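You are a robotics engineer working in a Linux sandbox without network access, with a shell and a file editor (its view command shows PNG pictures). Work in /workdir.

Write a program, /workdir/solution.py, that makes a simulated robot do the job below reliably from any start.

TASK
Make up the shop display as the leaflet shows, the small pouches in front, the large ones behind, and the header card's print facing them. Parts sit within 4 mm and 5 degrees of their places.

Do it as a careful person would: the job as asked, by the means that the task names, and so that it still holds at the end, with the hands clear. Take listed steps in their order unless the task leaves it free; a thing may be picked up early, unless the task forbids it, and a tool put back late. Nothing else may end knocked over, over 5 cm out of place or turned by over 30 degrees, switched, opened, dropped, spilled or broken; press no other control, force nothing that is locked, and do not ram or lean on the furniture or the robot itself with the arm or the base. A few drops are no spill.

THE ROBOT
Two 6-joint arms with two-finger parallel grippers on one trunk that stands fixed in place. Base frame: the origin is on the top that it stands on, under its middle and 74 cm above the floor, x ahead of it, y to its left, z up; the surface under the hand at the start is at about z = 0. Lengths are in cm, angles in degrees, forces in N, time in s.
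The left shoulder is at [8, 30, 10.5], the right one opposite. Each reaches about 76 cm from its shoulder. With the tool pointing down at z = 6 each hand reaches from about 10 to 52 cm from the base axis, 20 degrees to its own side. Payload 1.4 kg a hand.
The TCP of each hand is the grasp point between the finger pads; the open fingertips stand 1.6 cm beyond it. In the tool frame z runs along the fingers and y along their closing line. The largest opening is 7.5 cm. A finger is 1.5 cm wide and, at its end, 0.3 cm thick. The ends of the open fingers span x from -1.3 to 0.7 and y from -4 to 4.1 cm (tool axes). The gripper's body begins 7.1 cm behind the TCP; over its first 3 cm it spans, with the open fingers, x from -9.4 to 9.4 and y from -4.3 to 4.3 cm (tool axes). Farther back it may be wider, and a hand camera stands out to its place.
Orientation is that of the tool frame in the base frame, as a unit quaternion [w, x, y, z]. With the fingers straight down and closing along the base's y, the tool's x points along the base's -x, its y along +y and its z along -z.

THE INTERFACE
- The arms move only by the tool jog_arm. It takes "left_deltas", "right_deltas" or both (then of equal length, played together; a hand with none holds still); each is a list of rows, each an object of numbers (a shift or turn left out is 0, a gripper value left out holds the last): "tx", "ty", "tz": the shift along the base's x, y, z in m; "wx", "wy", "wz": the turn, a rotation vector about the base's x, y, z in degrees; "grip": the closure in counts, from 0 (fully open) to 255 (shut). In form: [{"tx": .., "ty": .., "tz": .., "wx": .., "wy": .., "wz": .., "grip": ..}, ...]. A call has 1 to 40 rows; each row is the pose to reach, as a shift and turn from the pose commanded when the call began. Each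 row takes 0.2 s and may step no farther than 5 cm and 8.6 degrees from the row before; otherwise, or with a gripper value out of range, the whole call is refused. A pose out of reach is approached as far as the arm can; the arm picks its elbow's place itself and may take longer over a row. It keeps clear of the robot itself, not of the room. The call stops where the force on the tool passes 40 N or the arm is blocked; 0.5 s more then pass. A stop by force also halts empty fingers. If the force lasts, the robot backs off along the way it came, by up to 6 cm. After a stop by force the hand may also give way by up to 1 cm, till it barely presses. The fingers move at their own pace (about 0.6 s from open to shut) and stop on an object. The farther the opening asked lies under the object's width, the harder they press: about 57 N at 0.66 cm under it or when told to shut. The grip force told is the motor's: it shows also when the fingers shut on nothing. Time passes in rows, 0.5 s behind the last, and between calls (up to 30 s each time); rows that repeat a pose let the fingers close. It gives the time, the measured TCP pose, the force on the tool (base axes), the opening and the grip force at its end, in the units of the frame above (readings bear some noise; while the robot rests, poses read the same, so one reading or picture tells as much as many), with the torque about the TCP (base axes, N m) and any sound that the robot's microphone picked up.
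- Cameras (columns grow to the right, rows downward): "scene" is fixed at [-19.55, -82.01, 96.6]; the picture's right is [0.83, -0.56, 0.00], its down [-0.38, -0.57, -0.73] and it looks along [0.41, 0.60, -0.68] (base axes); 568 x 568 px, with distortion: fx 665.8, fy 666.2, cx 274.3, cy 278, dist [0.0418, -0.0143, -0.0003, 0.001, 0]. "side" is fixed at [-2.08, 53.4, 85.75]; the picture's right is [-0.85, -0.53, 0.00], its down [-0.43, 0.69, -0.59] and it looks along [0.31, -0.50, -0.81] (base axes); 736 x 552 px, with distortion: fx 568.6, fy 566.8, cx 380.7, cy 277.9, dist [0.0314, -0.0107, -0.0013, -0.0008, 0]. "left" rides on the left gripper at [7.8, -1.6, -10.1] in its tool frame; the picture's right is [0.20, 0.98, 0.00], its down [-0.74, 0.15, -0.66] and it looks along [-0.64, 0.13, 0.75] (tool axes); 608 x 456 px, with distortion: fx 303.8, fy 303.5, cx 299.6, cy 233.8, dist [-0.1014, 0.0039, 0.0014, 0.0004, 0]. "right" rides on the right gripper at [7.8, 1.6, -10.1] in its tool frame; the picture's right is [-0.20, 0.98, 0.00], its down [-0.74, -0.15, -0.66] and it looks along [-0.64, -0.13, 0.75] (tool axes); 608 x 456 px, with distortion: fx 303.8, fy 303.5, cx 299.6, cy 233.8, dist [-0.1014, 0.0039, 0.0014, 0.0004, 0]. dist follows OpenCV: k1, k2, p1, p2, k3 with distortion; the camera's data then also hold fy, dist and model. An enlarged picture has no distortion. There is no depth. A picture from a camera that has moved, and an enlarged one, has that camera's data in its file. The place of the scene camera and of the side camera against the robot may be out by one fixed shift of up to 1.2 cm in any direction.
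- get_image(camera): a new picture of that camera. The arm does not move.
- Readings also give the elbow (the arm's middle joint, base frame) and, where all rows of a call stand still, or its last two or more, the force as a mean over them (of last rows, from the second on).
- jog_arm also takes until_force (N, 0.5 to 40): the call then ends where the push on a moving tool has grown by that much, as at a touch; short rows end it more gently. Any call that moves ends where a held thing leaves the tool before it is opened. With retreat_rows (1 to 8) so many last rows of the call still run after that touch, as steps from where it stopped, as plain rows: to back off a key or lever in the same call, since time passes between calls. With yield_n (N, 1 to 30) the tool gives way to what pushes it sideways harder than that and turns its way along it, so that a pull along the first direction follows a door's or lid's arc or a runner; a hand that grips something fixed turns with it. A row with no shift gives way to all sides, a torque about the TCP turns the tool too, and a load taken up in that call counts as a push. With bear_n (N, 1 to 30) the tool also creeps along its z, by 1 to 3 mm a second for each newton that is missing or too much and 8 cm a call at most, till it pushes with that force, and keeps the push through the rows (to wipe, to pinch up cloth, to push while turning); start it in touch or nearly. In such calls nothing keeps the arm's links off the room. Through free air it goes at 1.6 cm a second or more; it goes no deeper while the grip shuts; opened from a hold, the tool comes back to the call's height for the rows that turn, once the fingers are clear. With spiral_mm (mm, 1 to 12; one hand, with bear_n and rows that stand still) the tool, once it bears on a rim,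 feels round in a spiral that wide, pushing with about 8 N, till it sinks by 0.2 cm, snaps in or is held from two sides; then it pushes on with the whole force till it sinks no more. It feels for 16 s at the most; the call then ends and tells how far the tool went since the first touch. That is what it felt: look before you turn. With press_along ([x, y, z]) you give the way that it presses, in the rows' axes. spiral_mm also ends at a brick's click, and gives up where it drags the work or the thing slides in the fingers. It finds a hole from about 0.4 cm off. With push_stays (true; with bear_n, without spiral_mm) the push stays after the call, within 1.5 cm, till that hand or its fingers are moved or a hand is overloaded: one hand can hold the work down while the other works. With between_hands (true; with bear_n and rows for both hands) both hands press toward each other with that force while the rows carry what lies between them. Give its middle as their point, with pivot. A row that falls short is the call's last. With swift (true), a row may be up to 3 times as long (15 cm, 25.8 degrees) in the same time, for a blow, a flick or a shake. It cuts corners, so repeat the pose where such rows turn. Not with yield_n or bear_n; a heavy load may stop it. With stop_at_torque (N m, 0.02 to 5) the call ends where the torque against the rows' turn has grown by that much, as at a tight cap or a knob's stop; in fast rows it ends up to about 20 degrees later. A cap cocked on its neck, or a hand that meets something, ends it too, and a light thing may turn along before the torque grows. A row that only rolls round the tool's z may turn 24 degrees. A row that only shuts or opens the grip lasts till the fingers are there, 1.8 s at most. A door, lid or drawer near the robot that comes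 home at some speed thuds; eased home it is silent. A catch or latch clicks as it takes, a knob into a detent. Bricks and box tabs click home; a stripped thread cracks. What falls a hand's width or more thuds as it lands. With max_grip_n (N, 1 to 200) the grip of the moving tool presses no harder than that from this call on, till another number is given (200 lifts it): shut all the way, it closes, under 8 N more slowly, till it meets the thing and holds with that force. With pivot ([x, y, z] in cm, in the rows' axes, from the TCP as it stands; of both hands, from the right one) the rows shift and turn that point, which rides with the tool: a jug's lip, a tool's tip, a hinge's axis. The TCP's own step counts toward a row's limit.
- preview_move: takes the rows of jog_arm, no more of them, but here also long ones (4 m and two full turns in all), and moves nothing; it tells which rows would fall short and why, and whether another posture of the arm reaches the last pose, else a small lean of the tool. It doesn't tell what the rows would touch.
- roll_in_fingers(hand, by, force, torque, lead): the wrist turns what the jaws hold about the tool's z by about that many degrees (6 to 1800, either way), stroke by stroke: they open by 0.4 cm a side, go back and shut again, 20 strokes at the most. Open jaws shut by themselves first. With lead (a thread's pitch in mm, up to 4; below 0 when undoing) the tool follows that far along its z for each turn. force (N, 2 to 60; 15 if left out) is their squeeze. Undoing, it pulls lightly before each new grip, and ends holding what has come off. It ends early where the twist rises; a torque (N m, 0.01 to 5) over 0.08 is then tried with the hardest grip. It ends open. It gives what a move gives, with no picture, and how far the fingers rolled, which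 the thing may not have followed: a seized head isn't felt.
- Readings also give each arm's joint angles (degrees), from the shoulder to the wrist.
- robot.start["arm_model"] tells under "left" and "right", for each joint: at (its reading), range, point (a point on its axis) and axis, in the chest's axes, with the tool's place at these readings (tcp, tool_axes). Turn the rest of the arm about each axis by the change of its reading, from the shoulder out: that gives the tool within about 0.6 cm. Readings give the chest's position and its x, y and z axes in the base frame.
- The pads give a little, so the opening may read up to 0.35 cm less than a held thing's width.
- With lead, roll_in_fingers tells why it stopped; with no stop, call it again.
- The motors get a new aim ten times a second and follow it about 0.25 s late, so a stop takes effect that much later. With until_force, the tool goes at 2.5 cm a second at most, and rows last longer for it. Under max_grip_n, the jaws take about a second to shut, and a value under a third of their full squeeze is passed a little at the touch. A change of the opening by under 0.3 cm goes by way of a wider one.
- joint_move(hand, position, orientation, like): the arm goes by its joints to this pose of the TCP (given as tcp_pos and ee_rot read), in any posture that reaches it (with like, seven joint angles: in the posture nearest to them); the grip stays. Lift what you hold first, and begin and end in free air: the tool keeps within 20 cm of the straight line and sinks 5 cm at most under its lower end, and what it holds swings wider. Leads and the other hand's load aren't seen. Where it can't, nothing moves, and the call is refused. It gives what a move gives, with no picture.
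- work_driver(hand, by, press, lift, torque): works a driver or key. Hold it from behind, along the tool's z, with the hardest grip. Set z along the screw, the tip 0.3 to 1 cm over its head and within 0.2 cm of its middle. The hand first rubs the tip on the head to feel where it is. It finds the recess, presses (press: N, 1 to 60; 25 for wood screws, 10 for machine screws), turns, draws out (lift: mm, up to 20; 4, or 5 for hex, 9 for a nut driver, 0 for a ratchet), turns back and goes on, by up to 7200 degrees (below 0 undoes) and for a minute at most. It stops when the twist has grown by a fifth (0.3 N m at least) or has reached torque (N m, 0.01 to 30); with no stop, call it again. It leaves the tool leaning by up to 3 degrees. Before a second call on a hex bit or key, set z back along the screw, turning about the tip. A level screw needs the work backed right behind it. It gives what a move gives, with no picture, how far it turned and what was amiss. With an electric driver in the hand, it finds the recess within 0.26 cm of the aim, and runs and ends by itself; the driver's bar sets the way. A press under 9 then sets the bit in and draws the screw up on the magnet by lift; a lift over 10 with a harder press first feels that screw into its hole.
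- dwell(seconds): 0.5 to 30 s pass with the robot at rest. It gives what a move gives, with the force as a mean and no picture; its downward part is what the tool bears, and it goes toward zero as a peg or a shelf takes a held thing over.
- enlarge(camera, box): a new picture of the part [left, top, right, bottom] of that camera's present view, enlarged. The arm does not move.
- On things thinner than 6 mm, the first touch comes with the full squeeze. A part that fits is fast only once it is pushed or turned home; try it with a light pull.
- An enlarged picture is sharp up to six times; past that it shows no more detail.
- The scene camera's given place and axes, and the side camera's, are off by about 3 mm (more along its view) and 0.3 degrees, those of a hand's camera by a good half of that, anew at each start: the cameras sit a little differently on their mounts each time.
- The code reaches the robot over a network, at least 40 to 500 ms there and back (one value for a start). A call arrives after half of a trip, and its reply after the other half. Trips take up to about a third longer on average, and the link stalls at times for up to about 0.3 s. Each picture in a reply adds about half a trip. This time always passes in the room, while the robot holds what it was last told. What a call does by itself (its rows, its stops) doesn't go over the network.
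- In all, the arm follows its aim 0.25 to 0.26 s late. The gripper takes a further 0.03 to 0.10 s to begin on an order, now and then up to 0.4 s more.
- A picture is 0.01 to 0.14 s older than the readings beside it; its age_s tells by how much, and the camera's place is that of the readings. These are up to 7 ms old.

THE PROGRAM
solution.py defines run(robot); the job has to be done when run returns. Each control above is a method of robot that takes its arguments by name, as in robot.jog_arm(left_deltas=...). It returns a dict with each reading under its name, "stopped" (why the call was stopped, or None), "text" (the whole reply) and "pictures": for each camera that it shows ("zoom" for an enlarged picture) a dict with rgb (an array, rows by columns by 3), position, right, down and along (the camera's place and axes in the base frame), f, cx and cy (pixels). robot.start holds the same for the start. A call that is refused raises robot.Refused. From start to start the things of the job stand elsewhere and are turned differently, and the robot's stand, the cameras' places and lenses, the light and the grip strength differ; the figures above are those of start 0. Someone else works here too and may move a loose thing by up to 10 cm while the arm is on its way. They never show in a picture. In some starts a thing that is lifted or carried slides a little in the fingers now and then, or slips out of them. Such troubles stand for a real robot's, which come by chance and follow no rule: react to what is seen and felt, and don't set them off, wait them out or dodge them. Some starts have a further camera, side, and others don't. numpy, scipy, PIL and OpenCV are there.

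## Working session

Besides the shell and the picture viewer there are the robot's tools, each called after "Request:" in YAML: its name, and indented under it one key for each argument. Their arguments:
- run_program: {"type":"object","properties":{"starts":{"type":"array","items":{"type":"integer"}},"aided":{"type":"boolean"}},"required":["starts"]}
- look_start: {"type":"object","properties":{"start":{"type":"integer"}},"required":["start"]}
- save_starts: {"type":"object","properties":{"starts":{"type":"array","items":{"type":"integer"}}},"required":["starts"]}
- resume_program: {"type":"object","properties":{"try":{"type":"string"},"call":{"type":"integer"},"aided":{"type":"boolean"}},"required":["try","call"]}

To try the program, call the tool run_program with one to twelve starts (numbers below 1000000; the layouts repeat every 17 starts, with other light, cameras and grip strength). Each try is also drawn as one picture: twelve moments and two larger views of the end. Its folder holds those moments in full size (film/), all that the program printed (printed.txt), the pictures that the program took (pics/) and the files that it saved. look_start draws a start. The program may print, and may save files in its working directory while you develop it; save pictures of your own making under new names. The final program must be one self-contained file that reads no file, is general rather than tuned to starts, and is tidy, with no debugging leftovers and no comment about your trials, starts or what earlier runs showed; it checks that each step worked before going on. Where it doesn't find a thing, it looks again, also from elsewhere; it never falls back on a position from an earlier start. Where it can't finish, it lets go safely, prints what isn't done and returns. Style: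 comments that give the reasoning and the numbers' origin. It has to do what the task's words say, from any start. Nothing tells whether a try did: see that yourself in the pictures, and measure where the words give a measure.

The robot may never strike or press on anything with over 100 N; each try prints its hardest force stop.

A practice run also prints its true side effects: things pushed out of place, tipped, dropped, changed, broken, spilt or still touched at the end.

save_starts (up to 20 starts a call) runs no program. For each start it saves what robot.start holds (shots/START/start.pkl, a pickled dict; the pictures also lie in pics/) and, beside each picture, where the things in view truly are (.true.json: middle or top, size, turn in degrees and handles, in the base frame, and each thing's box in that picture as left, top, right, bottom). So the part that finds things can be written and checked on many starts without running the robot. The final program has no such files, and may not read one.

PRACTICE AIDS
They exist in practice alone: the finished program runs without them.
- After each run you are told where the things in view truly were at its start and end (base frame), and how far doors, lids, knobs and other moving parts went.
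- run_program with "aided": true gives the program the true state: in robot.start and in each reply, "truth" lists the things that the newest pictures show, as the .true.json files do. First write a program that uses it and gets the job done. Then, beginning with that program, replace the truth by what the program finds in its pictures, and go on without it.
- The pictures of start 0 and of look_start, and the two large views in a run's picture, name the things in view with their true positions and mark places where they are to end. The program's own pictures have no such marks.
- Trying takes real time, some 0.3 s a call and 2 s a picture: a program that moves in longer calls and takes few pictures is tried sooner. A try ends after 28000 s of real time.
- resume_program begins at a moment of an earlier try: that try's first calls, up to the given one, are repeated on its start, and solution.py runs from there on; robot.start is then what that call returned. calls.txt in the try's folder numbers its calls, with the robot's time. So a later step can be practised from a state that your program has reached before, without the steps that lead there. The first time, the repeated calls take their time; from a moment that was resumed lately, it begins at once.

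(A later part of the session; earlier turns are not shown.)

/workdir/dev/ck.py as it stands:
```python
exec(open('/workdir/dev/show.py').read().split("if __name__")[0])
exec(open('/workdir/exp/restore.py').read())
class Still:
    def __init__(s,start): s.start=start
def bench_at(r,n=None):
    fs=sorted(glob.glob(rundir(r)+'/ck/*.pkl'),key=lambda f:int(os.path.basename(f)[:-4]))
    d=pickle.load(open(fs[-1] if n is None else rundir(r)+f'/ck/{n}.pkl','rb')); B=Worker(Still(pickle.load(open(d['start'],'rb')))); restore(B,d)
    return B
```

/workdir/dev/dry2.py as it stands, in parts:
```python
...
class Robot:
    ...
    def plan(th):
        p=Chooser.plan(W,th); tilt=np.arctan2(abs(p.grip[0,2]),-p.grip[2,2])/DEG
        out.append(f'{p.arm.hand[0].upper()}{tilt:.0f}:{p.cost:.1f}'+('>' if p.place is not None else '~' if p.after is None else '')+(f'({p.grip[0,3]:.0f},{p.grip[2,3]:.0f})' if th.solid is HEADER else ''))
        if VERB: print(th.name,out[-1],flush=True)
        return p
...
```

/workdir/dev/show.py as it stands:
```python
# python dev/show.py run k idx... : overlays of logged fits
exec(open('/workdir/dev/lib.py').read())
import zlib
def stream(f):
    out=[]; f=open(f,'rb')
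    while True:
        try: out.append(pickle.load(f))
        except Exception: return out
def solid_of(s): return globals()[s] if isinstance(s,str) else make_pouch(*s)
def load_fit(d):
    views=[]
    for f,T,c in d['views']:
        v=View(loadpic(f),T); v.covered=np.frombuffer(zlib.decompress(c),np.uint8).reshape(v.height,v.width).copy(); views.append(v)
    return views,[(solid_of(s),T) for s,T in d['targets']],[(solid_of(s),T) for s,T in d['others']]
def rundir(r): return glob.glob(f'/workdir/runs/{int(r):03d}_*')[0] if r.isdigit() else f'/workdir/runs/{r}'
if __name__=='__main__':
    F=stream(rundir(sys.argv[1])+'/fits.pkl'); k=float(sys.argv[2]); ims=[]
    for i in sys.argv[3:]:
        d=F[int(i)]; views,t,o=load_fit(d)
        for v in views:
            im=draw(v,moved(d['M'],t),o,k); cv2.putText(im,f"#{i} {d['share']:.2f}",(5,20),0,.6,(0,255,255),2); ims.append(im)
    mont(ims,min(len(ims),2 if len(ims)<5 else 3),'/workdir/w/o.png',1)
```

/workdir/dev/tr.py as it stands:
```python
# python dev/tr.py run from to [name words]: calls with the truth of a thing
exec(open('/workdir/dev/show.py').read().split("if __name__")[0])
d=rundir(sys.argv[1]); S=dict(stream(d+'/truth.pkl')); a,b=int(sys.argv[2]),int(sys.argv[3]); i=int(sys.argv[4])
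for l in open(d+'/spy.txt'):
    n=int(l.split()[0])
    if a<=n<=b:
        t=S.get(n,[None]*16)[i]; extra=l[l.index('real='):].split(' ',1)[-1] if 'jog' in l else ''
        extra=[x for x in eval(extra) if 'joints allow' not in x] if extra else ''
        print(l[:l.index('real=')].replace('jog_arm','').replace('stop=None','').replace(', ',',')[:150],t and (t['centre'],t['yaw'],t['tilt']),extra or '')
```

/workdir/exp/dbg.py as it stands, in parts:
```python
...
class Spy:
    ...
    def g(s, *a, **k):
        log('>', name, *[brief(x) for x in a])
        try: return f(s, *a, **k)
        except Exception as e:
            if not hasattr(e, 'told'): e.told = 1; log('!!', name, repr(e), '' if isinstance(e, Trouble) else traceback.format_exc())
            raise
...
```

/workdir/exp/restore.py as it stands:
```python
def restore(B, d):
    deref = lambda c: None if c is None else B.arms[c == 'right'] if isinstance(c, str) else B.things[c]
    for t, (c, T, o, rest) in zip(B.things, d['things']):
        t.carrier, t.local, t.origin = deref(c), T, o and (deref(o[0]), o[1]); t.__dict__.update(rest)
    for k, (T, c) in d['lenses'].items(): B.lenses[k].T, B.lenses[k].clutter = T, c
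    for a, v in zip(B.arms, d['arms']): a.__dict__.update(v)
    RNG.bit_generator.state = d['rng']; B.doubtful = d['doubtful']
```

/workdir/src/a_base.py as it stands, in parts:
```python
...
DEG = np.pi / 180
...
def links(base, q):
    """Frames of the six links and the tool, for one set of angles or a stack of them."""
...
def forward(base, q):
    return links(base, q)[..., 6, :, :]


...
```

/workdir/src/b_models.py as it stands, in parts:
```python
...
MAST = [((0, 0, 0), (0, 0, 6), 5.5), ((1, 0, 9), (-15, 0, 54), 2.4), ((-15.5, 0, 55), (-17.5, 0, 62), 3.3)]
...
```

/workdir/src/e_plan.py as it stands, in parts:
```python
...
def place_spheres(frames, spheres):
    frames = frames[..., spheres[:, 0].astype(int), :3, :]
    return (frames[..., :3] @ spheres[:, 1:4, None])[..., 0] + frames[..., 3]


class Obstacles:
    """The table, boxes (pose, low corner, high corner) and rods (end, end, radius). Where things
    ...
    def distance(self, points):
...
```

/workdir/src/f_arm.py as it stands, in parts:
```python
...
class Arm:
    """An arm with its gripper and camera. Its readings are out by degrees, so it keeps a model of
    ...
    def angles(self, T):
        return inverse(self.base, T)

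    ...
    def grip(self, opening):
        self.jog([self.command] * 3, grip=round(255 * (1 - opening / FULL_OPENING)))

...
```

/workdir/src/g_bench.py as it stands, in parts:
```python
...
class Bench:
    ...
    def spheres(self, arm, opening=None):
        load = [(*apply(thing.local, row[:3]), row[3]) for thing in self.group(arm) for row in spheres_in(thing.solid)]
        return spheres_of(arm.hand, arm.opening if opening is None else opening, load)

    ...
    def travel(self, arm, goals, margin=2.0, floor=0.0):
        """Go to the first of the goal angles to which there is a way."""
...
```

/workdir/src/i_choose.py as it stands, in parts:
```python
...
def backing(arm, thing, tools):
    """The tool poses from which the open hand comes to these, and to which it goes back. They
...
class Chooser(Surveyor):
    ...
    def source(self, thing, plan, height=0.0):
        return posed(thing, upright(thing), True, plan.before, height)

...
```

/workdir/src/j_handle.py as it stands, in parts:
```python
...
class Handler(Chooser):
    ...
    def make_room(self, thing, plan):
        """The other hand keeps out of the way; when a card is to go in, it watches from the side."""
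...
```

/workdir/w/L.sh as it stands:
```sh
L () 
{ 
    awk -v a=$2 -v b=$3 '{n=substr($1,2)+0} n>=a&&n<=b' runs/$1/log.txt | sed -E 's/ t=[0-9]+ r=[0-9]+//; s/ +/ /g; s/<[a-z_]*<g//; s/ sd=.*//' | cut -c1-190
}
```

View /workdir/w/o.png

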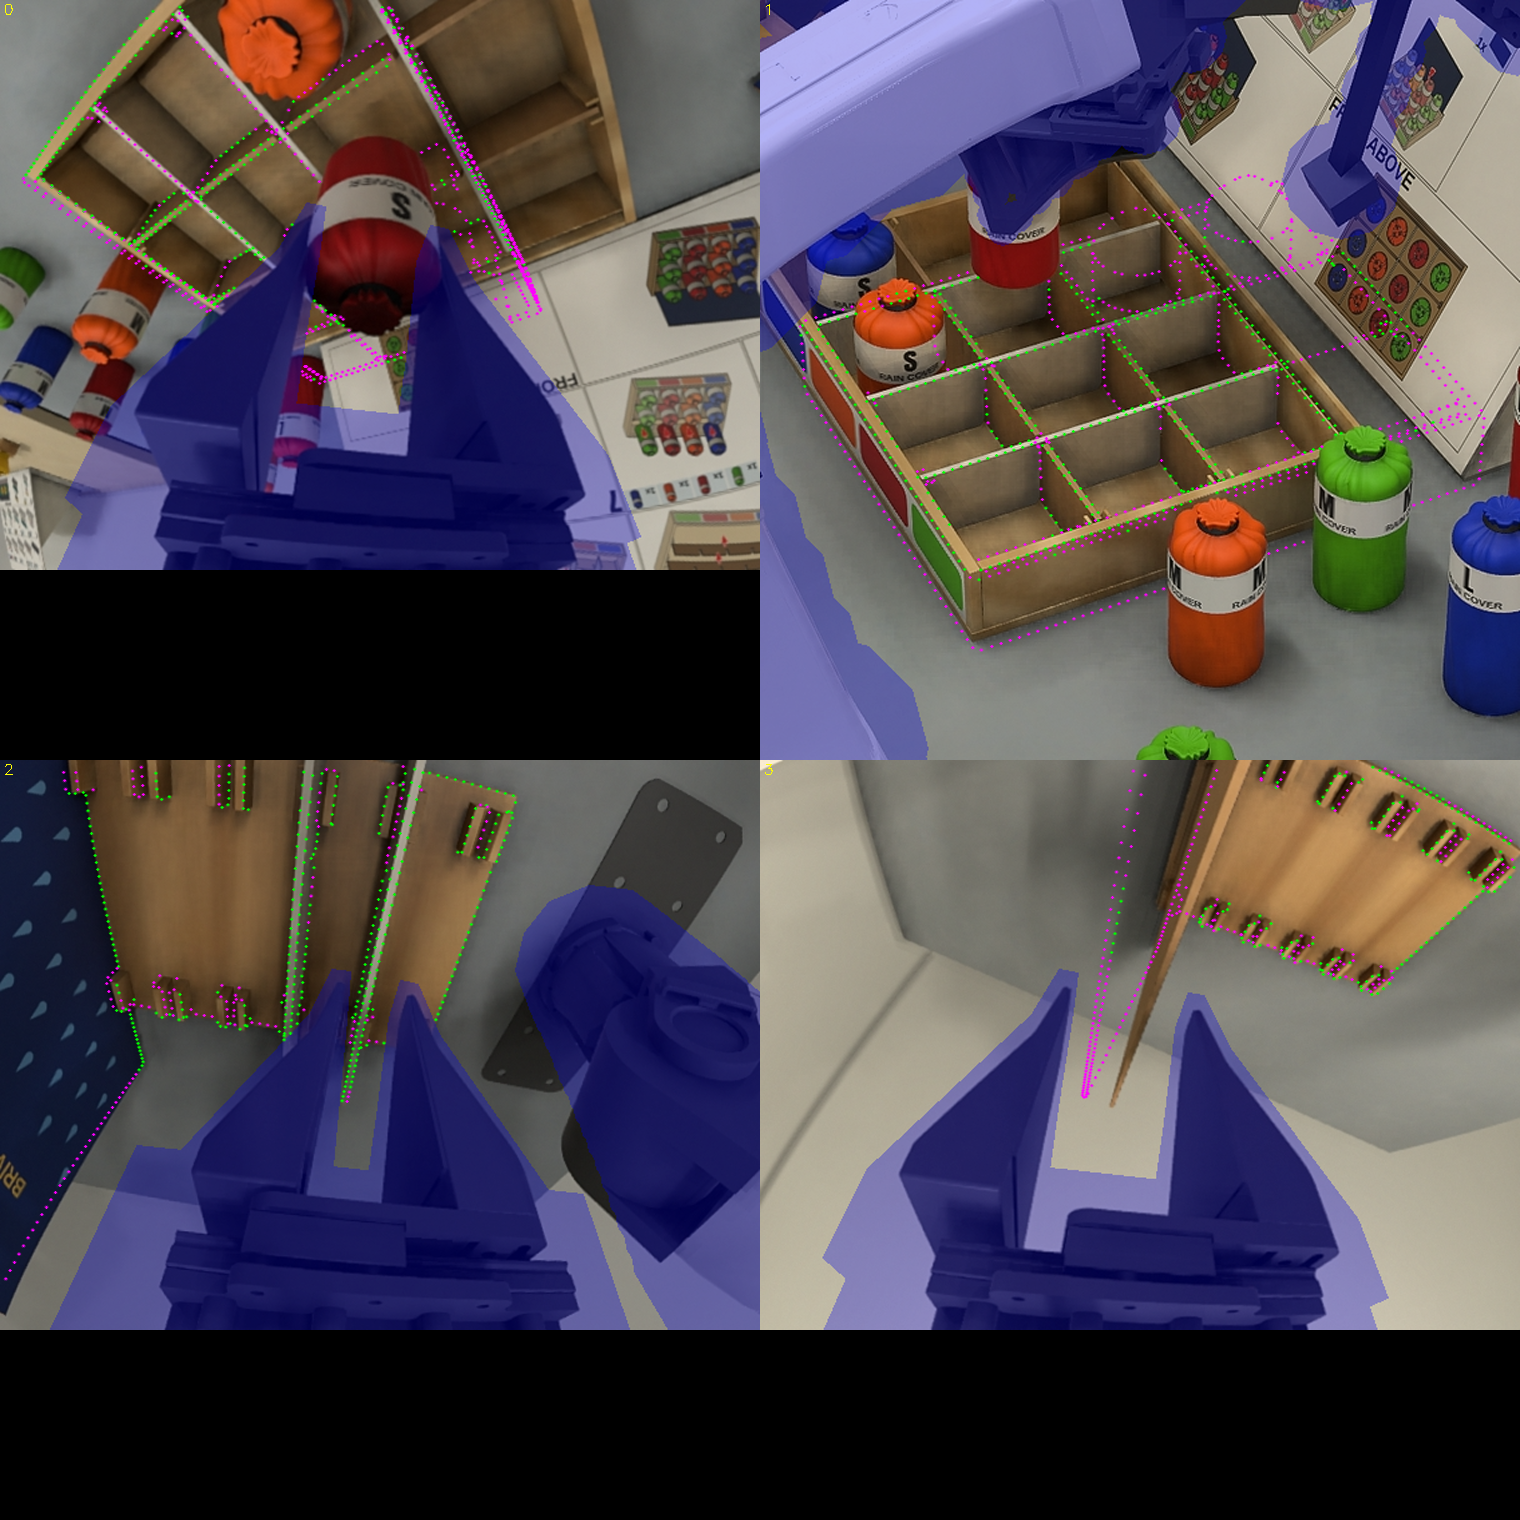

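```bash
cd /workdir; . w/L.sh; L 020_start106 112 130 | grep -v TRUTH; python dev/tr.py 020_start106 115 130 5 | cut -c1-200; echo;  L 020_start109 140 157| grep -v 'TRUTH'; python dev/tr.py 020_start109 147 157 1 | cut -c1-200
```

```text
[112] fit#139 register<register_near<views_of_tray TRAY views=1 share=0.82 worst=0.79 n=414 x=[ 0.11 -0.08 -0.02 0.08 0.16 0.07]
[112] fit#140 register<register_near<views_of_tray TRAY views=1 share=0.78 worst=0.73 n=358 x=[ 0.47 -0.38 -0.06 0.11 0.13 0.01]
[112] fit#141 register<register_near<views_of_tray TRAY views=1 share=0.87 worst=0.81 n=494 x=[ 0.41 -0.31 -0.16 0.24 0.26 -0.02]
[112] fit#142 inspect LONG views=4 share=0.87 worst=0.78 n=158 x=[-0.05 0.01 0. -0.2 0. -0. ]
[112] fit#143 inspect LONG views=4 share=0.87 worst=0.78 n=158 x=[-0.05 0.02 0. -0.07 -0.03 -0.04]
[112] OFFSET long divider 1 0.05 [ 0.05 -0.01 0. ]
[112] CHECKPOINT 112
[112] === MOVE long divider 2
[112] > move long divider 2
[112] > plan long divider 2
[112] > make_room long divider 2 Plan(3.3 left grip=[9.5 0. 3.2] -0 - [0. 3.] [0. 0.] None)
[113] > fetch long divider 2 Plan(3.3 left grip=[9.5 0. 3.2] -0 - [0. 3.] [0. 0.] None)
[116] > glance
[118] news 0
[119] fit#144 follow_up<sight<fetch RACK views=1 share=0.67 worst=0.55 n=289 x=[ 0.04 -0.31 0.14 0.14 -0.01 -0.29]
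[119] fit#145 sight LONG views=1 share=0.94 worst=0.75 n=34 x=[ 0.01 0.04 0. -0.03 -0.06 -0.01]
[122] settle 2 [1.78 0.75 1.87 1.46 0.6 1.83] F [-1.5, -3.4, 16.6]
[125] settle 2 [ 1.36 -0.12 0.29 1.16 -0.09 0.27] F [4.5, -2.6, 6.6]
[129] !! fetch Surprise('the fingers missed the long divider 2') 
[129] > get_clear
115 t=286.4  left rows=22  tcp=[17.31,54.62,24.81] F=[-3.4,-1.2,-3.1] M=[0.06,-0.02,-0.07] op=2.24 gf=0.2   ([28.6, 52.4, 2.7], -115.0, 0) 
116 t=289.0  left rows=9  tcp=[24.19,45.41,9.98] F=[-2.6,-3.7,-0.2] M=[0.1,-0.03,0.11] op=2.24 gf=0.0   ([28.6, 52.4, 2.7], -115.0, 0) 
117 get_image {'camera': 'scene'}  ([28.6, 52.4, 2.7], -115.0, 0) 
118 get_image {'camera': 'side'}  ([28.6, 52.4, 2.7], -115.0, 0) 
119 get_image {'camera': 'left'}  ([28.6, 52.4, 2.7], -115.0, 0) 
120 t=293.5  left rows=4  tcp=[25.54,45.44,9.26] F=[-0.9,-1.4,13.7] M=[0.95,-0.66,0.0] op=2.17 gf=0.1   ([28.6, 52.4, 2.7], -115.0, 0) 
121 t=294.9  left rows=3  tcp=[25.85,45.49,9.03] F=[-1.8,-3.3,16.1] M=[1.05,-0.85,-0.08] op=2.17 gf=0.0   ([28.7, 52.4, 2.7], -115.0, 0) 
122 t=296.4  left rows=3  tcp=[25.89,45.54,9.02] F=[-1.5,-3.4,16.6] M=[0.99,-0.78,-0.11] op=2.17 gf=0.0   ([28.7, 52.4, 2.7], -115.0, 0) 
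123 t=297.9  left rows=3  tcp=[25.61,44.72,4.64] F=[3.4,-0.1,6.5] M=[0.09,-0.05,-0.08] op=2.18 gf=0.1   ([28.5, 52.5, 2.7], -115.0, 7) 
124 t=299.4  left rows=3  tcp=[25.56,44.73,4.64] F=[4.7,-1.2,7.1] M=[0.25,-0.12,-0.04] op=2.18 gf=0.0   ([28.5, 52.5, 2.7], -115.0, 7) 
125 t=300.8  left rows=3  tcp=[25.51,44.77,4.62] F=[4.5,-2.6,6.6] M=[0.25,-0.02,0.05] op=2.17 gf=0.0   ([28.5, 52.5, 2.7], -115.0, 8) 
126 t=302.5  left rows=3 255 tcp=[24.52,44.84,4.25] F=[1.8,-1.8,3.8] M=[0.08,-0.03,0.01] op=0.0 gf=38.7   ([28.5, 52.5, 2.7], -115.0, 6) 
127 t=303.6  left rows=1  tcp=[24.81,44.77,4.29] F=[2.4,0.3,0.0] M=[-0.06,0.03,0.03] op=0.0 gf=38.8   ([28.5, 52.5, 2.7], -115.0, 5) 
128 t=305.2  left rows=3 180 tcp=[25.15,44.59,4.45] F=[1.4,-0.3,1.4] M=[0.08,-0.06,-0.07] op=2.13 gf=0.0   ([28.1, 52.6, 2.7], -116.0, 6) 
129 t=306.9  left rows=4  tcp=[24.13,44.8,9.56] F=[1.0,-0.5,-4.2] M=[0.02,-0.04,0.01] op=2.17 gf=0.1   ([27.9, 52.3, 2.7], -117.0, 0) 
130 t=307.9  left rows=1  tcp=[24.14,44.81,9.56] F=[1.8,0.9,0.8] M=[-0.01,-0.03,0.0] op=2.17 gf=0.1   ([27.9, 52.3, 2.7], -117.0, 0) 

[141] fit#115 register<register_near<views_of_tray TRAY views=1 share=0.83 worst=0.76 n=640 x=[ 0.04 -0.1 -0.13 0.2 0.11 0.09]
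[141] fit#116 register<register_near<views_of_tray TRAY views=1 share=0.88 worst=0.86 n=567 x=[ 0.34 -0.12 -0.21 -0.03 0.18 -0.11]
[141] fit#117 register<register_near<views_of_tray TRAY views=1 share=0.96 worst=0.91 n=834 x=[ 0.01 -0.4 -0.07 0.16 0.01 -0.03]
[141] fit#118 inspect LONG views=4 share=0.86 worst=0.72 n=232 x=[ 0.06 -0.05 0.01 -0.21 0.23 0.01]
[141] fit#119 inspect LONG views=4 share=0.86 worst=0.71 n=233 x=[ 0.09 -0.03 0.01 0.11 -0.12 0.08]
[141] OFFSET long divider 2 0.08 [0.08 0.01 0.01]
[141] CHECKPOINT 141
[141] === MOVE short divider 1
[141] > move short divider 1
[141] > plan short divider 1
[141] > make_room short divider 1 Plan(4.0 left grip=[6.2 0. 3.2] -24 - [0. 0.] [180. 0.] None)
[142] > fetch short divider 1 Plan(4.0 left grip=[6.2 0. 3.2] -24 - [0. 0.] [180. 0.] None)
[144] > glance
[146] news 0
[147] fit#120 follow_up<sight<fetch RACK views=1 share=0.79 worst=0.68 n=519 x=[-0.02 0.12 0.15 0.21 -0.36 -0.02]
[147] fit#121 sight SHORT views=1 share=0.97 worst=0.41 n=63 x=[-0.01 -0. 0. 0.07 0.06 0.01]
[149] settle 1 [-0.02 0.01 -0.06 -0.03 0. -0.07] F [-2.9, -1.0, -1.0]
[152] settle 2 [-0.02 0.05 -0.15 -0. 0.04 -0.14] F [-1.5, -0.9, 0.7]
[156] !! fetch Surprise('the fingers missed the short divider 1') 
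[156] > get_clear
147 get_image {'camera': 'left'}  ([55.2, 50.2, 2.7], -142.0, 0) 
148 t=293.5  left rows=4  tcp=[50.4,46.03,6.35] F=[-7.9,-3.2,-1.6] M=[0.02,-0.03,0.04] op=2.23 gf=0.2   ([55.2, 50.2, 2.7], -142.0, 0) 
149 t=294.9  left rows=3  tcp=[50.44,46.22,6.26] F=[-2.9,-1.0,-1.0] M=[0.03,-0.01,-0.04] op=2.23 gf=0.0   ([55.2, 50.2, 2.7], -142.0, 0) 
150 t=296.3  left rows=3  tcp=[50.51,46.27,3.88] F=[-0.2,-0.7,1.8] M=[-0.07,0.05,0.03] op=2.23 gf=0.1   ([55.2, 50.2, 2.7], -142.0, 0) 
151 t=297.8  left rows=3  tcp=[50.35,46.22,3.48] F=[-0.7,-0.5,0.8] M=[-0.03,-0.01,-0.06] op=2.23 gf=0.0   ([55.2, 50.2, 2.7], -142.0, 0) 
152 t=299.2  left rows=3  tcp=[50.43,46.24,3.44] F=[-1.5,-0.9,0.7] M=[-0.02,0.03,0.0] op=2.23 gf=0.2   ([55.2, 50.2, 2.7], -142.0, 0) 
153 t=300.8  left rows=3 255 tcp=[50.47,46.23,3.45] F=[2.0,-0.1,0.7] M=[-0.03,0.08,0.01] op=1.5 gf=52.0   ([55.2, 50.2, 2.7], -142.0, 0) 
154 t=301.8  left rows=1  tcp=[50.47,46.22,3.45] F=[3.0,1.1,0.7] M=[0.03,0.13,0.01] op=1.5 gf=52.8   ([55.2, 50.2, 2.7], -142.0, 0) 
155 t=303.4  left rows=3 180 tcp=[50.46,46.22,3.43] F=[1.0,0.9,0.5] M=[-0.03,0.01,0.01] op=2.2 gf=0.1   ([55.2, 50.2, 2.7], -142.0, 0) 
156 t=305.0  left rows=4  tcp=[50.39,46.2,8.55] F=[3.5,0.6,-0.7] M=[0.05,-0.06,0.01] op=2.2 gf=0.0   ([55.2, 50.2, 2.7], -142.0, 0) 
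157 t=306.0  left rows=1  tcp=[50.38,46.19,8.5] F=[5.1,2.5,1.7] M=[-0.04,0.04,0.02] op=2.2 gf=0.1   ([55.2, 50.2, 2.7], -142.0, 0) 
```

```bash
cd /workdir; . w/L.sh; python dev/tr.py 020_start101 380 386 6 | cut -c1-200; L 020_start101 374 386 | grep -v fit; echo; python dev/tr.py 020_start106 108 117 6 | cut -c1-200; python dev/tr.py 020_start111 158 165 6 | cut -c1-200;  python dev/tr.py 020_start102 245 251 6 | cut -c1-200; L 020_start102 240 251 | grep -v fit
```

```text
380 get_image {'camera': 'left'}  ([45.6, 46.1, 9.0], -83.0, 5) 
381 t=715.3  left rows=4  tcp=[34.33,43.68,7.05] F=[2.2,-0.3,2.8] M=[0.02,0.0,-0.04] op=2.22 gf=0.0   ([45.6, 46.1, 9.0], -83.0, 5) 
382 t=716.9  left rows=3  tcp=[34.28,43.73,6.8] F=[0.2,-0.2,0.9] M=[-0.04,0.0,-0.01] op=2.22 gf=0.2   ([45.6, 46.1, 9.0], -83.0, 5) 
383 t=718.4  left rows=3  tcp=[34.27,43.84,4.08] F=[1.8,1.4,2.6] M=[-0.04,0.05,0.02] op=2.22 gf=0.0   ([45.6, 46.1, 9.0], -83.0, 5) 
384 t=720.0  left rows=3 255 tcp=[34.25,43.73,4.0] F=[-0.4,0.3,0.4] M=[0.02,-0.06,0.0] op=0.23 gf=53.8   ([44.2, 45.9, 9.0], -83.0, 5) 
385 t=721.6  left rows=4  tcp=[34.24,43.71,6.17] F=[-1.0,-0.3,-1.3] M=[0.01,-0.04,0.02] op=0.23 gf=53.6   ([44.2, 45.9, 9.0], -83.0, 5) 
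386 t=724.5  left rows=10  tcp=[34.31,43.69,15.74] F=[0.7,0.1,-0.6] M=[0.02,-0.04,0.03] op=0.23 gf=53.7   ([44.2, 45.9, 9.0], -83.0, 5) 
[374] > fetch short divider 3 Plan(3.0 left grip=[0.8 0. 3.2] -8 - [0. 0.] [180. 0.] None)
[377] > glance
[379] news 0
[382] settle 1 [-0.03 -0.02 -0.06 -0.02 -0.02 -0.06] F [0.2, -0.2, 0.9]
[383] settle 0 [-0.03 0.11 -0.03 -0.02 0.11 -0.04] F [1.8, 1.4, 2.6]
[384] ** TRUTH header card [45.6, 46.1, 9.0] -> [44.2, 45.9, 9.0] yaw -83.0 -83.0 tilt 5 5
[386] > bring short divider 3 Plan(3.0 left grip=[0.8 0. 3.2] -8 - [0. 0.] [180. 0.] None)

108 t=271.1  left rows=4  tcp=[38.14,27.09,9.04] F=[-4.9,-0.7,-3.7] M=[-0.01,-0.08,0.02] op=1.54 gf=0.0   ([32.3, 50.7, 9.1], -115.0, 3) 
109 get_image {'camera': 'left'}  ([32.3, 50.7, 9.1], -115.0, 3) 
110 get_image {'camera': 'right'}  ([32.3, 50.7, 9.1], -115.0, 3) 
111 enlarge {'camera': 'scene','box': [190,226,309,366]}  ([32.3, 50.7, 9.1], -115.0, 3) 
112 enlarge {'camera': 'side','box': [286,209,506,366]}  ([32.3, 50.7, 9.1], -115.0, 3) 
113 t=279.1  right rows=2  tcp=[31.58,6.64,19.08] F=[6.2,6.5,4.5] M=[-0.06,0.08,0.05] op=7.51 gf=0.0   ([32.3, 50.7, 9.1], -115.0, 3) 
114 t=280.8  left rows=3 180 tcp=[38.19,27.04,9.2] F=[1.6,-0.2,-0.5] M=[0.02,0.03,0.01] op=2.24 gf=0.0   ([32.3, 50.7, 9.1], -115.0, 3) 
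115 t=286.4  left rows=22  tcp=[17.31,54.62,24.81] F=[-3.4,-1.2,-3.1] M=[0.06,-0.02,-0.07] op=2.24 gf=0.2   ([31.3, 51.2, 9.0], -115.0, 5) 
116 t=289.0  left rows=9  tcp=[24.19,45.41,9.98] F=[-2.6,-3.7,-0.2] M=[0.1,-0.03,0.11] op=2.24 gf=0.0   ([31.7, 51.0, 9.1], -115.0, 2) 
117 get_image {'camera': 'scene'}  ([31.7, 51.0, 9.1], -115.0, 2) 
158 get_image {'camera': 'side'}  ([34.6, 31.5, 9.0], -87.0, 5) 
159 get_image {'camera': 'left'}  ([34.6, 31.5, 9.0], -87.0, 5) 
160 t=301.8  left rows=4  tcp=[15.93,37.35,7.17] F=[0.7,0.1,2.1] M=[-0.01,0.04,0.01] op=2.23 gf=0.1   ([34.6, 31.5, 9.0], -87.0, 5) 
161 t=303.1  left rows=3  tcp=[15.91,37.35,4.41] F=[0.0,-0.5,1.6] M=[-0.05,0.05,-0.03] op=2.23 gf=0.1   ([34.6, 31.5, 9.0], -87.0, 5) 
162 t=304.5  left rows=3  tcp=[15.77,37.35,4.19] F=[-0.3,1.2,0.5] M=[0.0,-0.02,-0.05] op=2.23 gf=0.0   ([34.6, 31.5, 9.0], -87.0, 5) 
163 t=306.1  left rows=3 255 tcp=[15.86,37.36,4.21] F=[0.5,0.9,0.9] M=[0.03,-0.05,-0.01] op=0.21 gf=59.9   ([33.9, 31.5, 9.1], -87.0, 0) 
164 t=307.6  left rows=4  tcp=[15.86,37.33,6.54] F=[-1.1,1.1,-2.6] M=[0.04,-0.06,0.01] op=0.21 gf=60.6   ([33.9, 31.5, 9.1], -87.0, 0) 
165 t=310.6  left rows=11  tcp=[15.95,37.31,15.59] F=[0.6,2.9,1.3] M=[-0.01,0.06,0.02] op=0.21 gf=59.6   ([33.9, 31.5, 9.1], -87.0, 0) 
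245 get_image {'camera': 'left'}  ([37.5, 31.2, 9.0], -90.0, 5) 
246 t=419.1  left rows=4  tcp=[22.46,30.46,6.85] F=[1.7,0.3,2.5] M=[-0.02,0.07,0.03] op=2.23 gf=0.0   ([37.5, 31.2, 9.0], -90.0, 5) 
247 t=420.4  left rows=3  tcp=[22.32,30.53,6.54] F=[0.0,0.8,0.8] M=[0.0,0.01,0.0] op=2.23 gf=0.1   ([37.5, 31.2, 9.0], -90.0, 5) 
248 t=421.7  left rows=3  tcp=[22.28,30.56,3.98] F=[0.9,-0.6,0.6] M=[-0.03,0.05,0.0] op=2.23 gf=0.0   ([37.5, 31.2, 9.0], -90.0, 5) 
249 t=423.2  left rows=3 255 tcp=[22.39,30.61,3.95] F=[-2.1,0.1,1.8] M=[0.01,0.01,0.01] op=0.24 gf=57.5   ([36.7, 31.2, 9.1], -90.0, 0) 
250 t=424.7  left rows=4  tcp=[22.31,30.59,6.03] F=[-0.5,0.4,-1.7] M=[0.04,-0.01,0.04] op=0.24 gf=56.9   ([36.7, 31.2, 9.1], -90.0, 0) 
251 t=428.0  left rows=13  tcp=[22.49,30.76,15.05] F=[0.4,-0.8,-0.8] M=[0.01,-0.01,-0.01] op=0.24 gf=56.7   ([36.7, 31.2, 9.1], -90.0, 0) 
[242] > glance
[244] news 0
[247] settle 1 [-0.05 -0.03 -0.11 -0.05 -0.04 -0.11] F [0.0, 0.8, 0.8]
[248] settle 0 [-0.06 0.02 0.09 -0.08 0.01 0.08] F [0.9, -0.6, 0.6]
[249] ** TRUTH header card [37.5, 31.2, 9.0] -> [36.7, 31.2, 9.1] yaw -90.0 -90.0 tilt 5 0
[251] > bring short divider 2 Plan(3.0 left grip=[0.8 0. 3.2] -8 - [0. 0.] [0. 0.] None)
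```

```bash
cd /workdir; ls runs/020_start106; sed -n 115,116p runs/020_start106/calls.txt | cut -c1-400; cat > w/t.py <<'EOF'
exec(open('/workdir/dev/ck.py').read())
B=bench_at('020_start106',112); th=B.cards[4]; p=B.plan(th); arm=p.arm
calls=[]
Arm.follow=lambda s,c,pace=3.6: calls.append((s,c))
Arm.grip=lambda s,o: setattr(s,'opening',o)
B.make_room(th,p); arm.grip(2.2); B.travel(arm, [arm.angles(backing(arm, th, B.source(th, p) @ p.grip))], floor=11)
c=np.array(calls[-1][1]); print(c/DEG); print(forward(arm.base,c)[:,:3,3])
H=B.cards[5]; print(H.pose)
sp=B.spheres(arm); O=Obstacles([(H.pose,H.solid.low,H.solid.high)],MAST)
for a,b in zip(c,c[1:]):
    q=np.linspace(a,b,16); P=place_spheres(links(arm.base,q),sp); g=O.distance(P)-sp[:,4]; g[:,sp[:,0]<2]=9
    print(np.round(g.min(1),1), g.argmin(1))
EOF
python w/t.py
```

```text
calls.txt
ck
film
film.png
fits.pkl
log.txt
my
pics
printed.txt
solution.py
spy.txt
start.pkl
truth.pkl
115 286.4 s jog_arm
116 289.0 s jog_arm
[[ -4.615  12.074   8.361  62.739   0.38   -3.645]
 [ 73.765 -34.869  17.662  55.043   5.566 -41.046]
 [ 45.299  -2.027  22.578  68.397  -2.322 -20.203]]
[[38.487 27.491  8.836]
 [15.801 54.4   27.389]
 [24.852 44.552  9.649]]
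[[-0.415  0.909  0.048 32.217]
 [-0.91  -0.414 -0.029 51.658]
 [-0.006 -0.056  0.998  1.   ]
 [ 0.     0.     0.     1.   ]]
[7.2 8.6 8.2 6.5 5.1 3.8 2.4 0.9 0.3 1.9 4.4 7.3 9.  9.  9.  9. ] [65 65 53 53 87 81 75 67 65 64 64 64  0  0  0  0]
[9.  9.  9.  9.  9.  8.6 8.  7.4 6.9 6.4 5.5 4.5 3.4 2.5 1.5 0.6] [ 0  0  0  0  0 63 63 63 63 63 80 86 86 86 51 43]
```

```bash
cd /workdir; . w/L.sh; for x in "101 166" "101 253" "102 0" "103 0" "107 847"; do set -- $x; n=$(grep -E "doesn't go" runs/020_start$1/log.txt | awk -v m=$2 '{n=substr($1,2)+0} n>=m{print n; exit}'); echo "== $1 $n"; L 020_start$1 $((n-19)) $n | grep -E 'settle|measure|!!|> insert' | tail -9 | sed 's/measure<locate_held<insert//'; done
```

```text
== 101 166
[151] settle 4 [-0. 0.02 -0.08 -0.01 0.04 -0.09] F [-0.2, 0.5, -0.9]
[155] fit#156  LONG views=4 share=0.90 worst=0.80 n=241 x=[-0. 0.06 -0. 0.05 0.03 -0.17]
[155] fit#157  LONG views=4 share=0.90 worst=0.80 n=241 x=[-0. 0.06 -0. 0.05 0.03 -0.17]
[160] settle 4 [-0.03 -0.08 -0.07 -0.06 0.05 -0.12] F [-0.5, 0.1, -0.6]
[162] settle 1 [-0.03 0.03 0.08 -0.02 0. 0.04] F [0.6, 1.0, 0.3]
[166] settle 3 [ 0.11 -0.08 0.43 0.12 -0.06 0.17] F [2.4, 0.0, -0.3]
[166] !! insert Trouble("the long divider 2 doesn't go in") 
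== 101 253
[234] settle 2 [-0.05 0.02 0.07 0.03 0.04 0.01] F [1.5, -0.1, 0.0]
[238] fit#194  SHORT views=4 share=0.88 worst=0.67 n=220 x=[ 0.06 -0. 0.03 -0.12 -0.08 -0.14]
[238] fit#195  SHORT views=4 share=0.88 worst=0.67 n=219 x=[ 0.06 -0. 0.04 -0.19 -0.1 -0.16]
[241] settle 2 [-0.03 -0.02 0.01 0.02 -0.02 -0.06] F [-0.8, 0.6, 0.0]
[244] settle 2 [ 0.06 -0.02 -0.26 0.02 -0.02 -0.2 ] F [2.1, -1.0, 0.2]
[247] settle 2 [ 0.02 -0.09 0.04 0.03 -0.09 -0.03] F [2.1, -1.5, -0.6]
[250] settle 2 [ 0.13 -0.03 -0.03 0.12 -0.03 -0.05] F [0.3, 0.3, -0.2]
[253] settle 2 [0.23 0.09 0.98 0.21 0.09 0.89] F [-0.7, -0.2, 10.3]
[253] !! insert Trouble("the short divider 1 doesn't go in") 
== 102 77
[58] fit#74  LONG views=4 share=0.85 worst=0.81 n=243 x=[-0.06 -0.01 0.06 0.04 -0.08 -0.24]
[58] fit#75  LONG views=4 share=0.85 worst=0.81 n=243 x=[-0.07 -0. 0.07 0.04 -0.06 -0.24]
[63] settle 4 [ 0.09 -0.06 0.2 0.1 0.03 0.23] F [2.1, -4.4, 2.3]
[67] fit#80  LONG views=4 share=0.82 worst=0.75 n=219 x=[ 0.01 -0.01 -0.01 0.03 -0.07 -0.21]
[67] fit#81  LONG views=4 share=0.82 worst=0.75 n=220 x=[ 0.01 -0.01 -0.02 0.03 -0.09 -0.21]
[70] settle 2 [-0.05 0.02 -0.09 -0.05 -0.02 -0.05] F [-1.4, 0.8, -0.6]
[73] settle 2 [-0.01 -0. -0.2 -0.01 0. -0.25] F [-0.8, -0.3, -0.5]
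[77] settle 3 [ 0.1 -0.05 0.11 0.09 0. 0.4 ] F [1.2, 1.9, 0.0]
[77] !! insert Trouble("the long divider 1 doesn't go in") 
== 103 193
[175] fit#126  SHORT views=4 share=0.89 worst=0.77 n=242 x=[ 0.11 0.04 0.11 0.08 -0.11 0.02]
[175] fit#127  SHORT views=4 share=0.88 worst=0.78 n=241 x=[ 0.14 0.04 0.12 0.07 -0.18 0.05]
[177] settle 1 [ 0.02 0. 0.03 0.02 -0. -0.04] F [4.9, -2.3, -0.5]
[181] fit#132  SHORT views=4 share=0.82 worst=0.69 n=238 x=[0.03 0.03 0.01 0.07 0.02 0.05]
[181] fit#133  SHORT views=4 share=0.81 worst=0.66 n=236 x=[0.03 0.03 0. 0.07 0.04 0.04]
[186] settle 4 [0.07 0. 0.13 0.07 0.01 0.06] F [1.1, -1.3, 0.0]
[189] settle 2 [ 0.16 -0.18 0.35 0.17 -0.17 0.21] F [-0.3, 0.9, 4.0]
[193] settle 3 [ 0.36 -0.13 0.41 0.37 -0.2 0.16] F [1.7, 0.0, 6.1]
[193] !! insert Trouble("the short divider 1 doesn't go in") 
== 107 847
[829] settle 4 [ 0.12 -0.14 -0.05 0.11 -0.14 0.04] F [0.9, 0.0, -1.1]
[831] settle 1 [ 0.02 -0.03 -0. -0.02 -0.03 0.01] F [-0.9, 0.7, -1.3]
[833] settle 1 [ 0.05 -0.01 -0.02 0.01 -0.01 -0.01] F [1.1, -0.7, -0.5]
[836] settle 2 [-0. -0.05 -0.11 -0.01 -0.05 -0.07] F [-1.2, 0.8, -1.0]
[839] settle 2 [ 0.08 -0.04 -0.17 0.07 -0.04 -0.15] F [1.7, -1.0, -0.1]
[843] fit#476  HEADER views=4 share=0.79 worst=0.74 n=193 x=[ 0.11 0.02 0.07 -0.19 -0.27 0.14]
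[843] fit#477  HEADER views=4 share=0.79 worst=0.75 n=193 x=[ 0.11 0.02 0.08 -0.22 -0.27 0.11]
[846] settle 2 [ 0.01 -0.14 -0.18 0.03 -0.14 -0.04] F [0.3, -0.7, 0.7]
[847] !! insert Trouble("the header card doesn't go home") 
```

```bash
cd /workdir; T(){ python dev/tr.py $@ | sed -E 's/ t=[0-9.]+ +/ /; s/ op=.* gf=[0-9.]+ +/ /' | grep -v -E 'get_image|enlarge' | cut -c1-150; }; declare -f T >> w/L.sh; T 020_start101 161 167 5; echo; T 020_start101 244 254 1; echo; T 020_start102 71 78 4; echo; T 020_start103 184 194 1; echo; T 020_start107 844 848 6
```

```text
161 left rows=2  tcp=[23.52,7.8,7.59] F=[1.6,-1.7,1.6] M=[0.02,0.06,0.0] ([32.6, 9.6, 6.5], -167.0, 3) 
162 left rows=3  tcp=[23.45,7.85,7.39] F=[0.6,1.0,0.3] M=[0.01,0.01,0.02] ([32.5, 9.7, 6.2], -166.0, 2) 
163 left rows=1  tcp=[23.21,7.78,7.15] F=[2.3,-0.1,0.1] M=[0.0,0.1,-0.01] ([32.3, 9.7, 6.0], -166.0, 2) 
164 left rows=3  tcp=[23.2,7.78,7.19] F=[1.9,-1.4,-0.1] M=[0.02,0.01,0.0] ([32.3, 9.7, 6.0], -166.0, 2) 
165 left rows=3  tcp=[23.19,7.82,7.25] F=[1.2,-0.8,-1.0] M=[0.01,-0.04,0.0] ([32.3, 9.7, 6.1], -166.0, 2) 
166 left rows=3  tcp=[23.17,7.73,7.54] F=[2.4,0.0,-0.3] M=[-0.01,0.05,-0.01] ([32.3, 9.6, 6.5], -166.0, 3) 
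167 left rows=1  tcp=[23.26,7.77,7.54] F=[0.3,0.5,-1.0] M=[-0.02,-0.01,-0.02] ([32.3, 9.6, 6.5], -166.0, 3) 

244 left rows=3  tcp=[37.92,15.34,7.32] F=[2.1,-1.0,0.2] M=[0.02,0.04,0.01] ([38.0, 14.2, 5.9], 104.0, 3) 
245 left rows=1  tcp=[37.74,15.63,7.35] F=[2.7,-2.1,-0.5] M=[0.07,0.03,0.04] ([37.8, 14.4, 6.0], 104.0, 3) 
246 left rows=3  tcp=[37.78,15.65,7.46] F=[0.2,-1.4,0.2] M=[0.02,0.01,0.01] ([37.8, 14.4, 6.1], 104.0, 3) 
247 left rows=3  tcp=[37.81,15.68,7.54] F=[2.1,-1.5,-0.6] M=[0.03,0.04,0.02] ([37.8, 14.4, 6.2], 104.0, 3) 
248 left rows=3  tcp=[37.91,15.53,6.93] F=[-1.7,0.9,-0.1] M=[-0.07,0.02,-0.01] ([38.0, 14.4, 5.5], 104.0, 1) 
249 left rows=3  tcp=[37.92,15.53,6.49] F=[-1.5,0.7,-0.5] M=[-0.11,-0.03,0.01] ([38.1, 14.4, 5.1], 104.0, 1) 
250 left rows=3  tcp=[37.94,15.56,6.48] F=[0.3,0.3,-0.2] M=[-0.05,0.05,-0.03] ([38.1, 14.4, 5.0], 104.0, 0) 
251 left rows=4  tcp=[38.03,15.49,5.69] F=[2.4,-1.6,5.8] M=[-0.11,-0.01,-0.03] ([38.1, 14.4, 4.3], 104.0, 0) 
252 left rows=3  tcp=[38.02,15.45,5.64] F=[3.2,-2.2,11.6] M=[-0.25,-0.03,-0.02] ([38.1, 14.4, 4.3], 104.0, 1) 
253 left rows=3  tcp=[38.03,15.47,5.64] F=[-0.7,-0.2,10.3] M=[-0.03,0.03,0.0] ([38.1, 14.4, 4.3], 104.0, 1) 
254 left rows=1  tcp=[38.0,15.51,5.74] F=[-5.5,3.7,-1.3] M=[0.05,-0.03,0.02] ([38.1, 14.4, 4.4], 104.0, 1) 

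71 left rows=2  tcp=[24.42,-0.74,7.61] F=[-0.3,-0.5,0.9] M=[0.03,0.01,0.02] ([33.1, -2.4, 6.5], -5.0, 2) 
72 left rows=3  tcp=[24.38,-0.69,7.22] F=[0.7,-0.8,0.0] M=[0.03,0.0,0.03] ([33.0, -2.4, 6.0], -5.0, 2) 
73 left rows=3  tcp=[24.38,-0.65,7.23] F=[-0.8,-0.3,-0.5] M=[-0.02,-0.02,0.02] ([33.0, -2.4, 6.0], -5.0, 2) 
74 left rows=1  tcp=[24.24,-0.65,7.23] F=[1.7,-1.9,0.5] M=[-0.01,0.02,-0.01] ([33.0, -2.3, 6.0], -5.0, 2) 
75 left rows=3  tcp=[24.14,-0.68,7.26] F=[1.9,-0.3,-0.3] M=[-0.04,0.06,-0.04] ([32.9, -2.3, 6.1], -5.0, 2) 
76 left rows=3  tcp=[24.23,-0.61,7.6] F=[4.3,-7.6,1.2] M=[0.09,-0.04,0.06] ([32.9, -2.3, 6.5], -5.0, 3) 
77 left rows=3  tcp=[24.07,-0.64,7.58] F=[1.2,1.9,0.0] M=[-0.06,-0.01,-0.05] ([32.9, -2.2, 6.5], -5.0, 3) 
78 left rows=1  tcp=[24.2,-0.64,7.55] F=[0.9,-0.1,0.8] M=[-0.01,0.01,0.02] ([32.9, -2.3, 6.5], -5.0, 3) 

184 left rows=3  tcp=[30.39,6.13,8.24] F=[-0.9,-0.6,-1.0] M=[-0.04,-0.01,-0.03] ([30.9, 5.3, 7.0], -178.0, 3) 
185 left rows=3  tcp=[30.48,6.08,8.36] F=[-0.5,0.6,-0.4] M=[0.03,-0.01,0.01] ([31.0, 5.2, 7.1], -178.0, 3) 
186 left rows=3  tcp=[30.52,6.08,8.35] F=[1.1,-1.3,0.0] M=[0.01,0.0,0.01] ([31.0, 5.2, 7.1], -178.0, 3) 
187 left rows=2  tcp=[30.67,5.91,7.78] F=[0.5,0.6,1.2] M=[0.01,0.06,0.01] ([31.2, 5.0, 6.6], -178.0, 4) 
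188 left rows=3  tcp=[30.57,5.88,7.69] F=[-1.1,0.4,1.8] M=[0.0,-0.04,0.0] ([31.1, 5.0, 6.5], -178.0, 4) 
189 left rows=3  tcp=[30.6,5.92,7.67] F=[-0.3,0.9,4.0] M=[0.01,-0.01,0.01] ([31.1, 5.0, 6.5], -178.0, 4) 
190 left rows=1  tcp=[30.51,5.9,7.69] F=[2.2,-1.3,5.0] M=[0.01,0.11,0.0] ([31.1, 5.0, 6.5], -178.0, 4) 
191 left rows=3  tcp=[30.46,5.91,7.68] F=[2.0,-0.4,6.1] M=[-0.03,0.04,-0.05] ([31.1, 5.1, 6.5], -177.0, 4) 
192 left rows=3  tcp=[30.42,5.93,7.67] F=[0.3,2.0,5.1] M=[-0.06,-0.06,-0.02] ([31.0, 5.1, 6.5], -177.0, 4) 
193 left rows=3  tcp=[30.39,5.92,7.66] F=[1.7,0.0,6.1] M=[-0.07,0.0,0.02] ([31.0, 5.0, 6.5], -177.0, 4) 
194 left rows=1  tcp=[30.51,5.91,7.69] F=[-5.0,4.6,-0.4] M=[-0.02,-0.04,0.01] ([31.0, 5.0, 6.5], -177.0, 4) 

844 left rows=1  tcp=[43.2,12.57,14.36] F=[0.3,-0.3,1.1] M=[0.04,0.0,0.04] ([43.5, 7.8, 9.2], -87.0, 0) 
845 left rows=3  tcp=[43.31,12.58,14.02] F=[-2.9,0.2,-1.1] M=[0.01,0.01,-0.04] ([43.6, 7.8, 8.9], -87.0, 1) 
846 left rows=3  tcp=[43.3,12.57,14.02] F=[0.3,-0.7,0.7] M=[0.01,0.01,0.02] ([43.6, 7.8, 8.9], -87.0, 1) 
847 left rows=2  tcp=[43.17,12.62,14.05] F=[4.7,-1.9,5.7] M=[0.27,0.09,0.03] ([43.5, 7.8, 8.9], -87.0, 0) 
848 left rows=1  tcp=[43.12,12.6,14.08] F=[3.0,-0.8,1.3] M=[0.08,-0.01,0.02] ([43.5, 7.8, 9.0], -87.0, 0) 
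```

```bash
cd /workdir; . w/L.sh; L 020_start104 740 900 | grep -E '!!|Plan|=== ' | grep -v -E 'make_room|> bring' | head -24; echo; L 020_start103 0 1000 | grep -B6 -E "out of the left" | grep -v fit; echo; L 020_start101 640 662 | grep -v fit; sed -n '653,661p' runs/020_start101/spy.txt | cut -c1-520
```

```text
[751] === MOVE large red pouch
[751] > fetch large red pouch Plan(1.9 right grip=[0. 0. 8.8] 32 + [30. 0.] [150. 0.] None)
[767] > stand large red pouch Plan(1.9 right grip=[0. 0. 8.8] 32 + [30. 0.] [150. 0.] None)
[783] === MOVE large green pouch
[783] > fetch large green pouch Plan(0.9 right grip=[0. 0. 8.8] 24 + [30. 0.] [150. 0.] None)
[796] > stand large green pouch Plan(0.9 right grip=[0. 0. 8.8] 24 + [30. 0.] [150. 0.] None)
[809] === MOVE large green pouch
[810] > fetch large green pouch Plan(0.5 left grip=[0. 0. 8.8] 16 + [45. 0.] [45. 0.] None)
[822] > stand large green pouch Plan(0.5 left grip=[0. 0. 8.8] 16 + [45. 0.] [45. 0.] None)
[848] === MOVE header card
[848] > fetch header card Plan(21.8 left grip=[ 0. 0. 12.] -20 - [0. 9.] None None)
[855] !! fetch Trouble("out of the left arm's reach") 
[857] === MOVE header card
[857] !! plan Trouble('no hand can bring the header card to its place') 
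[859] === MOVE header card
[859] !! plan Trouble('no hand can bring the header card to its place') 
[867] === MOVE header card
[867] > fetch header card Plan(22.3 left grip=[ 0. 0. 12.] 0 + [0. 9.] None None)
[874] !! fetch Trouble("out of the left arm's reach") 
[876] === MOVE header card
[876] !! plan Trouble('no hand can bring the header card to its place') 
[878] === MOVE header card
[878] !! plan Trouble('no hand can bring the header card to its place') 
[886] === MOVE header card

[648] > fetch medium green pouch Plan(1.6 left grip=[0. 0. 7.] 24 + [300. 0.] [315. 0.] None)
[651] > glance
[653] news 0
[656] !! fetch Trouble("out of the left arm's reach") 

[642] OFFSET medium blue pouch 0.14 [-0.14 0.01 -0. ]
[642] CHECKPOINT 642
[642] === MOVE medium orange pouch
[642] > move medium orange pouch
[642] > plan medium orange pouch
[642] > make_room medium orange pouch Plan(0.3 left grip=[0. 0. 7.] -10 + [60. 0.] [30. 0.] None)
[642] > fetch medium orange pouch Plan(0.3 left grip=[0. 0. 7.] -10 + [60. 0.] [30. 0.] None)
[646] > glance
[648] news 0
[651] settle 1 [ 0.03 -0.08 -0.16 0.03 -0.1 -0.16] F [0.0, -0.7, 1.0]
[652] settle 0 [ 0.01 -0.09 0.1 0.01 -0.09 0.1 ] F [1.2, -0.5, 1.6]
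[656] !! fetch Trouble('the left arm fell short') 
[656] > get_clear
[659] !! get_clear Trouble('the left arm fell short') 
[659] > get_clear
[662] !! get_clear Trouble('the left arm fell short') 
[662] > get_clear
653 t=1202.9 jog_arm left rows=3 255 tcp=[32.3, -6.85, 6.98] F=[1.7, -1.2, 1.8] M=[0.09, 0.0, 0.0] op=4.28 gf=53.8 stop=None real=1.4 ["left joints allow a turn about the tool's z of: [230.0, -10.0]"]
654 t=1204.5 jog_arm left rows=4  tcp=[32.31, -6.79, 9.05] F=[-1.2, 1.8, -1.6] M=[-0.04, -0.03, 0.03] op=4.28 gf=53.7 stop=None real=1.4 ["left joints allow a turn about the tool's z of: [40.0, -10.0]"]
655 t=1208.2 jog_arm left rows=15  tcp=[32.32, -6.84, 17.1] F=[6.2, -7.2, 4.0] M=[0.15, 0.01, 0.08] op=4.28 gf=54.3 stop=None real=3.5 ['left hand out of reach, approached as far as the arm can: row 13 (row 13: the arm would meet the other arm; short by 0.4 cm and 1.0 degrees)', "left joints allow a turn about the tool's z of: [10.0, 0.0]"]
656 t=1209.1 joint_move left rows=0  tcp=[32.28, -6.79, 17.05] F=[0.2, -0.5, 0.0] M=[0.03, 0.06, 0.02] op=4.28 gf=54.5 stop=None real=1.1 []
657 t=1210.1 jog_arm left rows=1  tcp=[32.22, -6.78, 16.95] F=[-0.5, 1.1, -1.9] M=[-0.01, -0.02, -0.01] op=4.28 gf=53.7 stop=None real=1.1 ["left joints allow a turn about the tool's z of: [20.0, 0.0]"]
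658 t=1211.4 jog_arm left rows=3  tcp=[32.29, -6.81, 17.31] F=[0.0, -0.3, -0.6] M=[-0.03, 0.0, 0.01] op=4.28 gf=54.2 stop=None real=1.3 ['left hand out of reach, approached as far as the arm can: row 2 (row 2: the arm would meet the other arm; short by 1.0 cm and 2.0 degrees)', "left joints allow a turn about the tool's z of: [10.0, 0.0]"]
659 t=1212.3 joint_move left rows=0  tcp=[32.27, -6.77, 17.21] F=[-1.2, 0.9, -2.1] M=[-0.01, 0.01, -0.03] op=4.28 gf=54.1 stop=None real=1.0 []
660 t=1213.3 jog_arm left rows=1  tcp=[32.27, -6.77, 17.21] F=[-0.3, -0.2, 0.6] M=[-0.02, 0.01, -0.01] op=4.28 gf=54.8 stop=None real=1.0 ["left joints allow a turn about the tool's z of: [20.0, -10.0]"]
661 t=1214.8 jog_arm left rows=5  tcp=[32.24, -6.63, 17.66] F=[-0.8, 0.2, -1.0] M=[-0.02, -0.01, 0.04] op=4.28 gf=53.6 stop=None real=1.5 ['left hand out of reach, approached as far as the arm can: row 3 (row 3: the arm would meet the other arm; short by 0.6 cm and 1.0 degrees)', "left joints allow a turn about the tool's z of: [10.0, -10.0]"]
```

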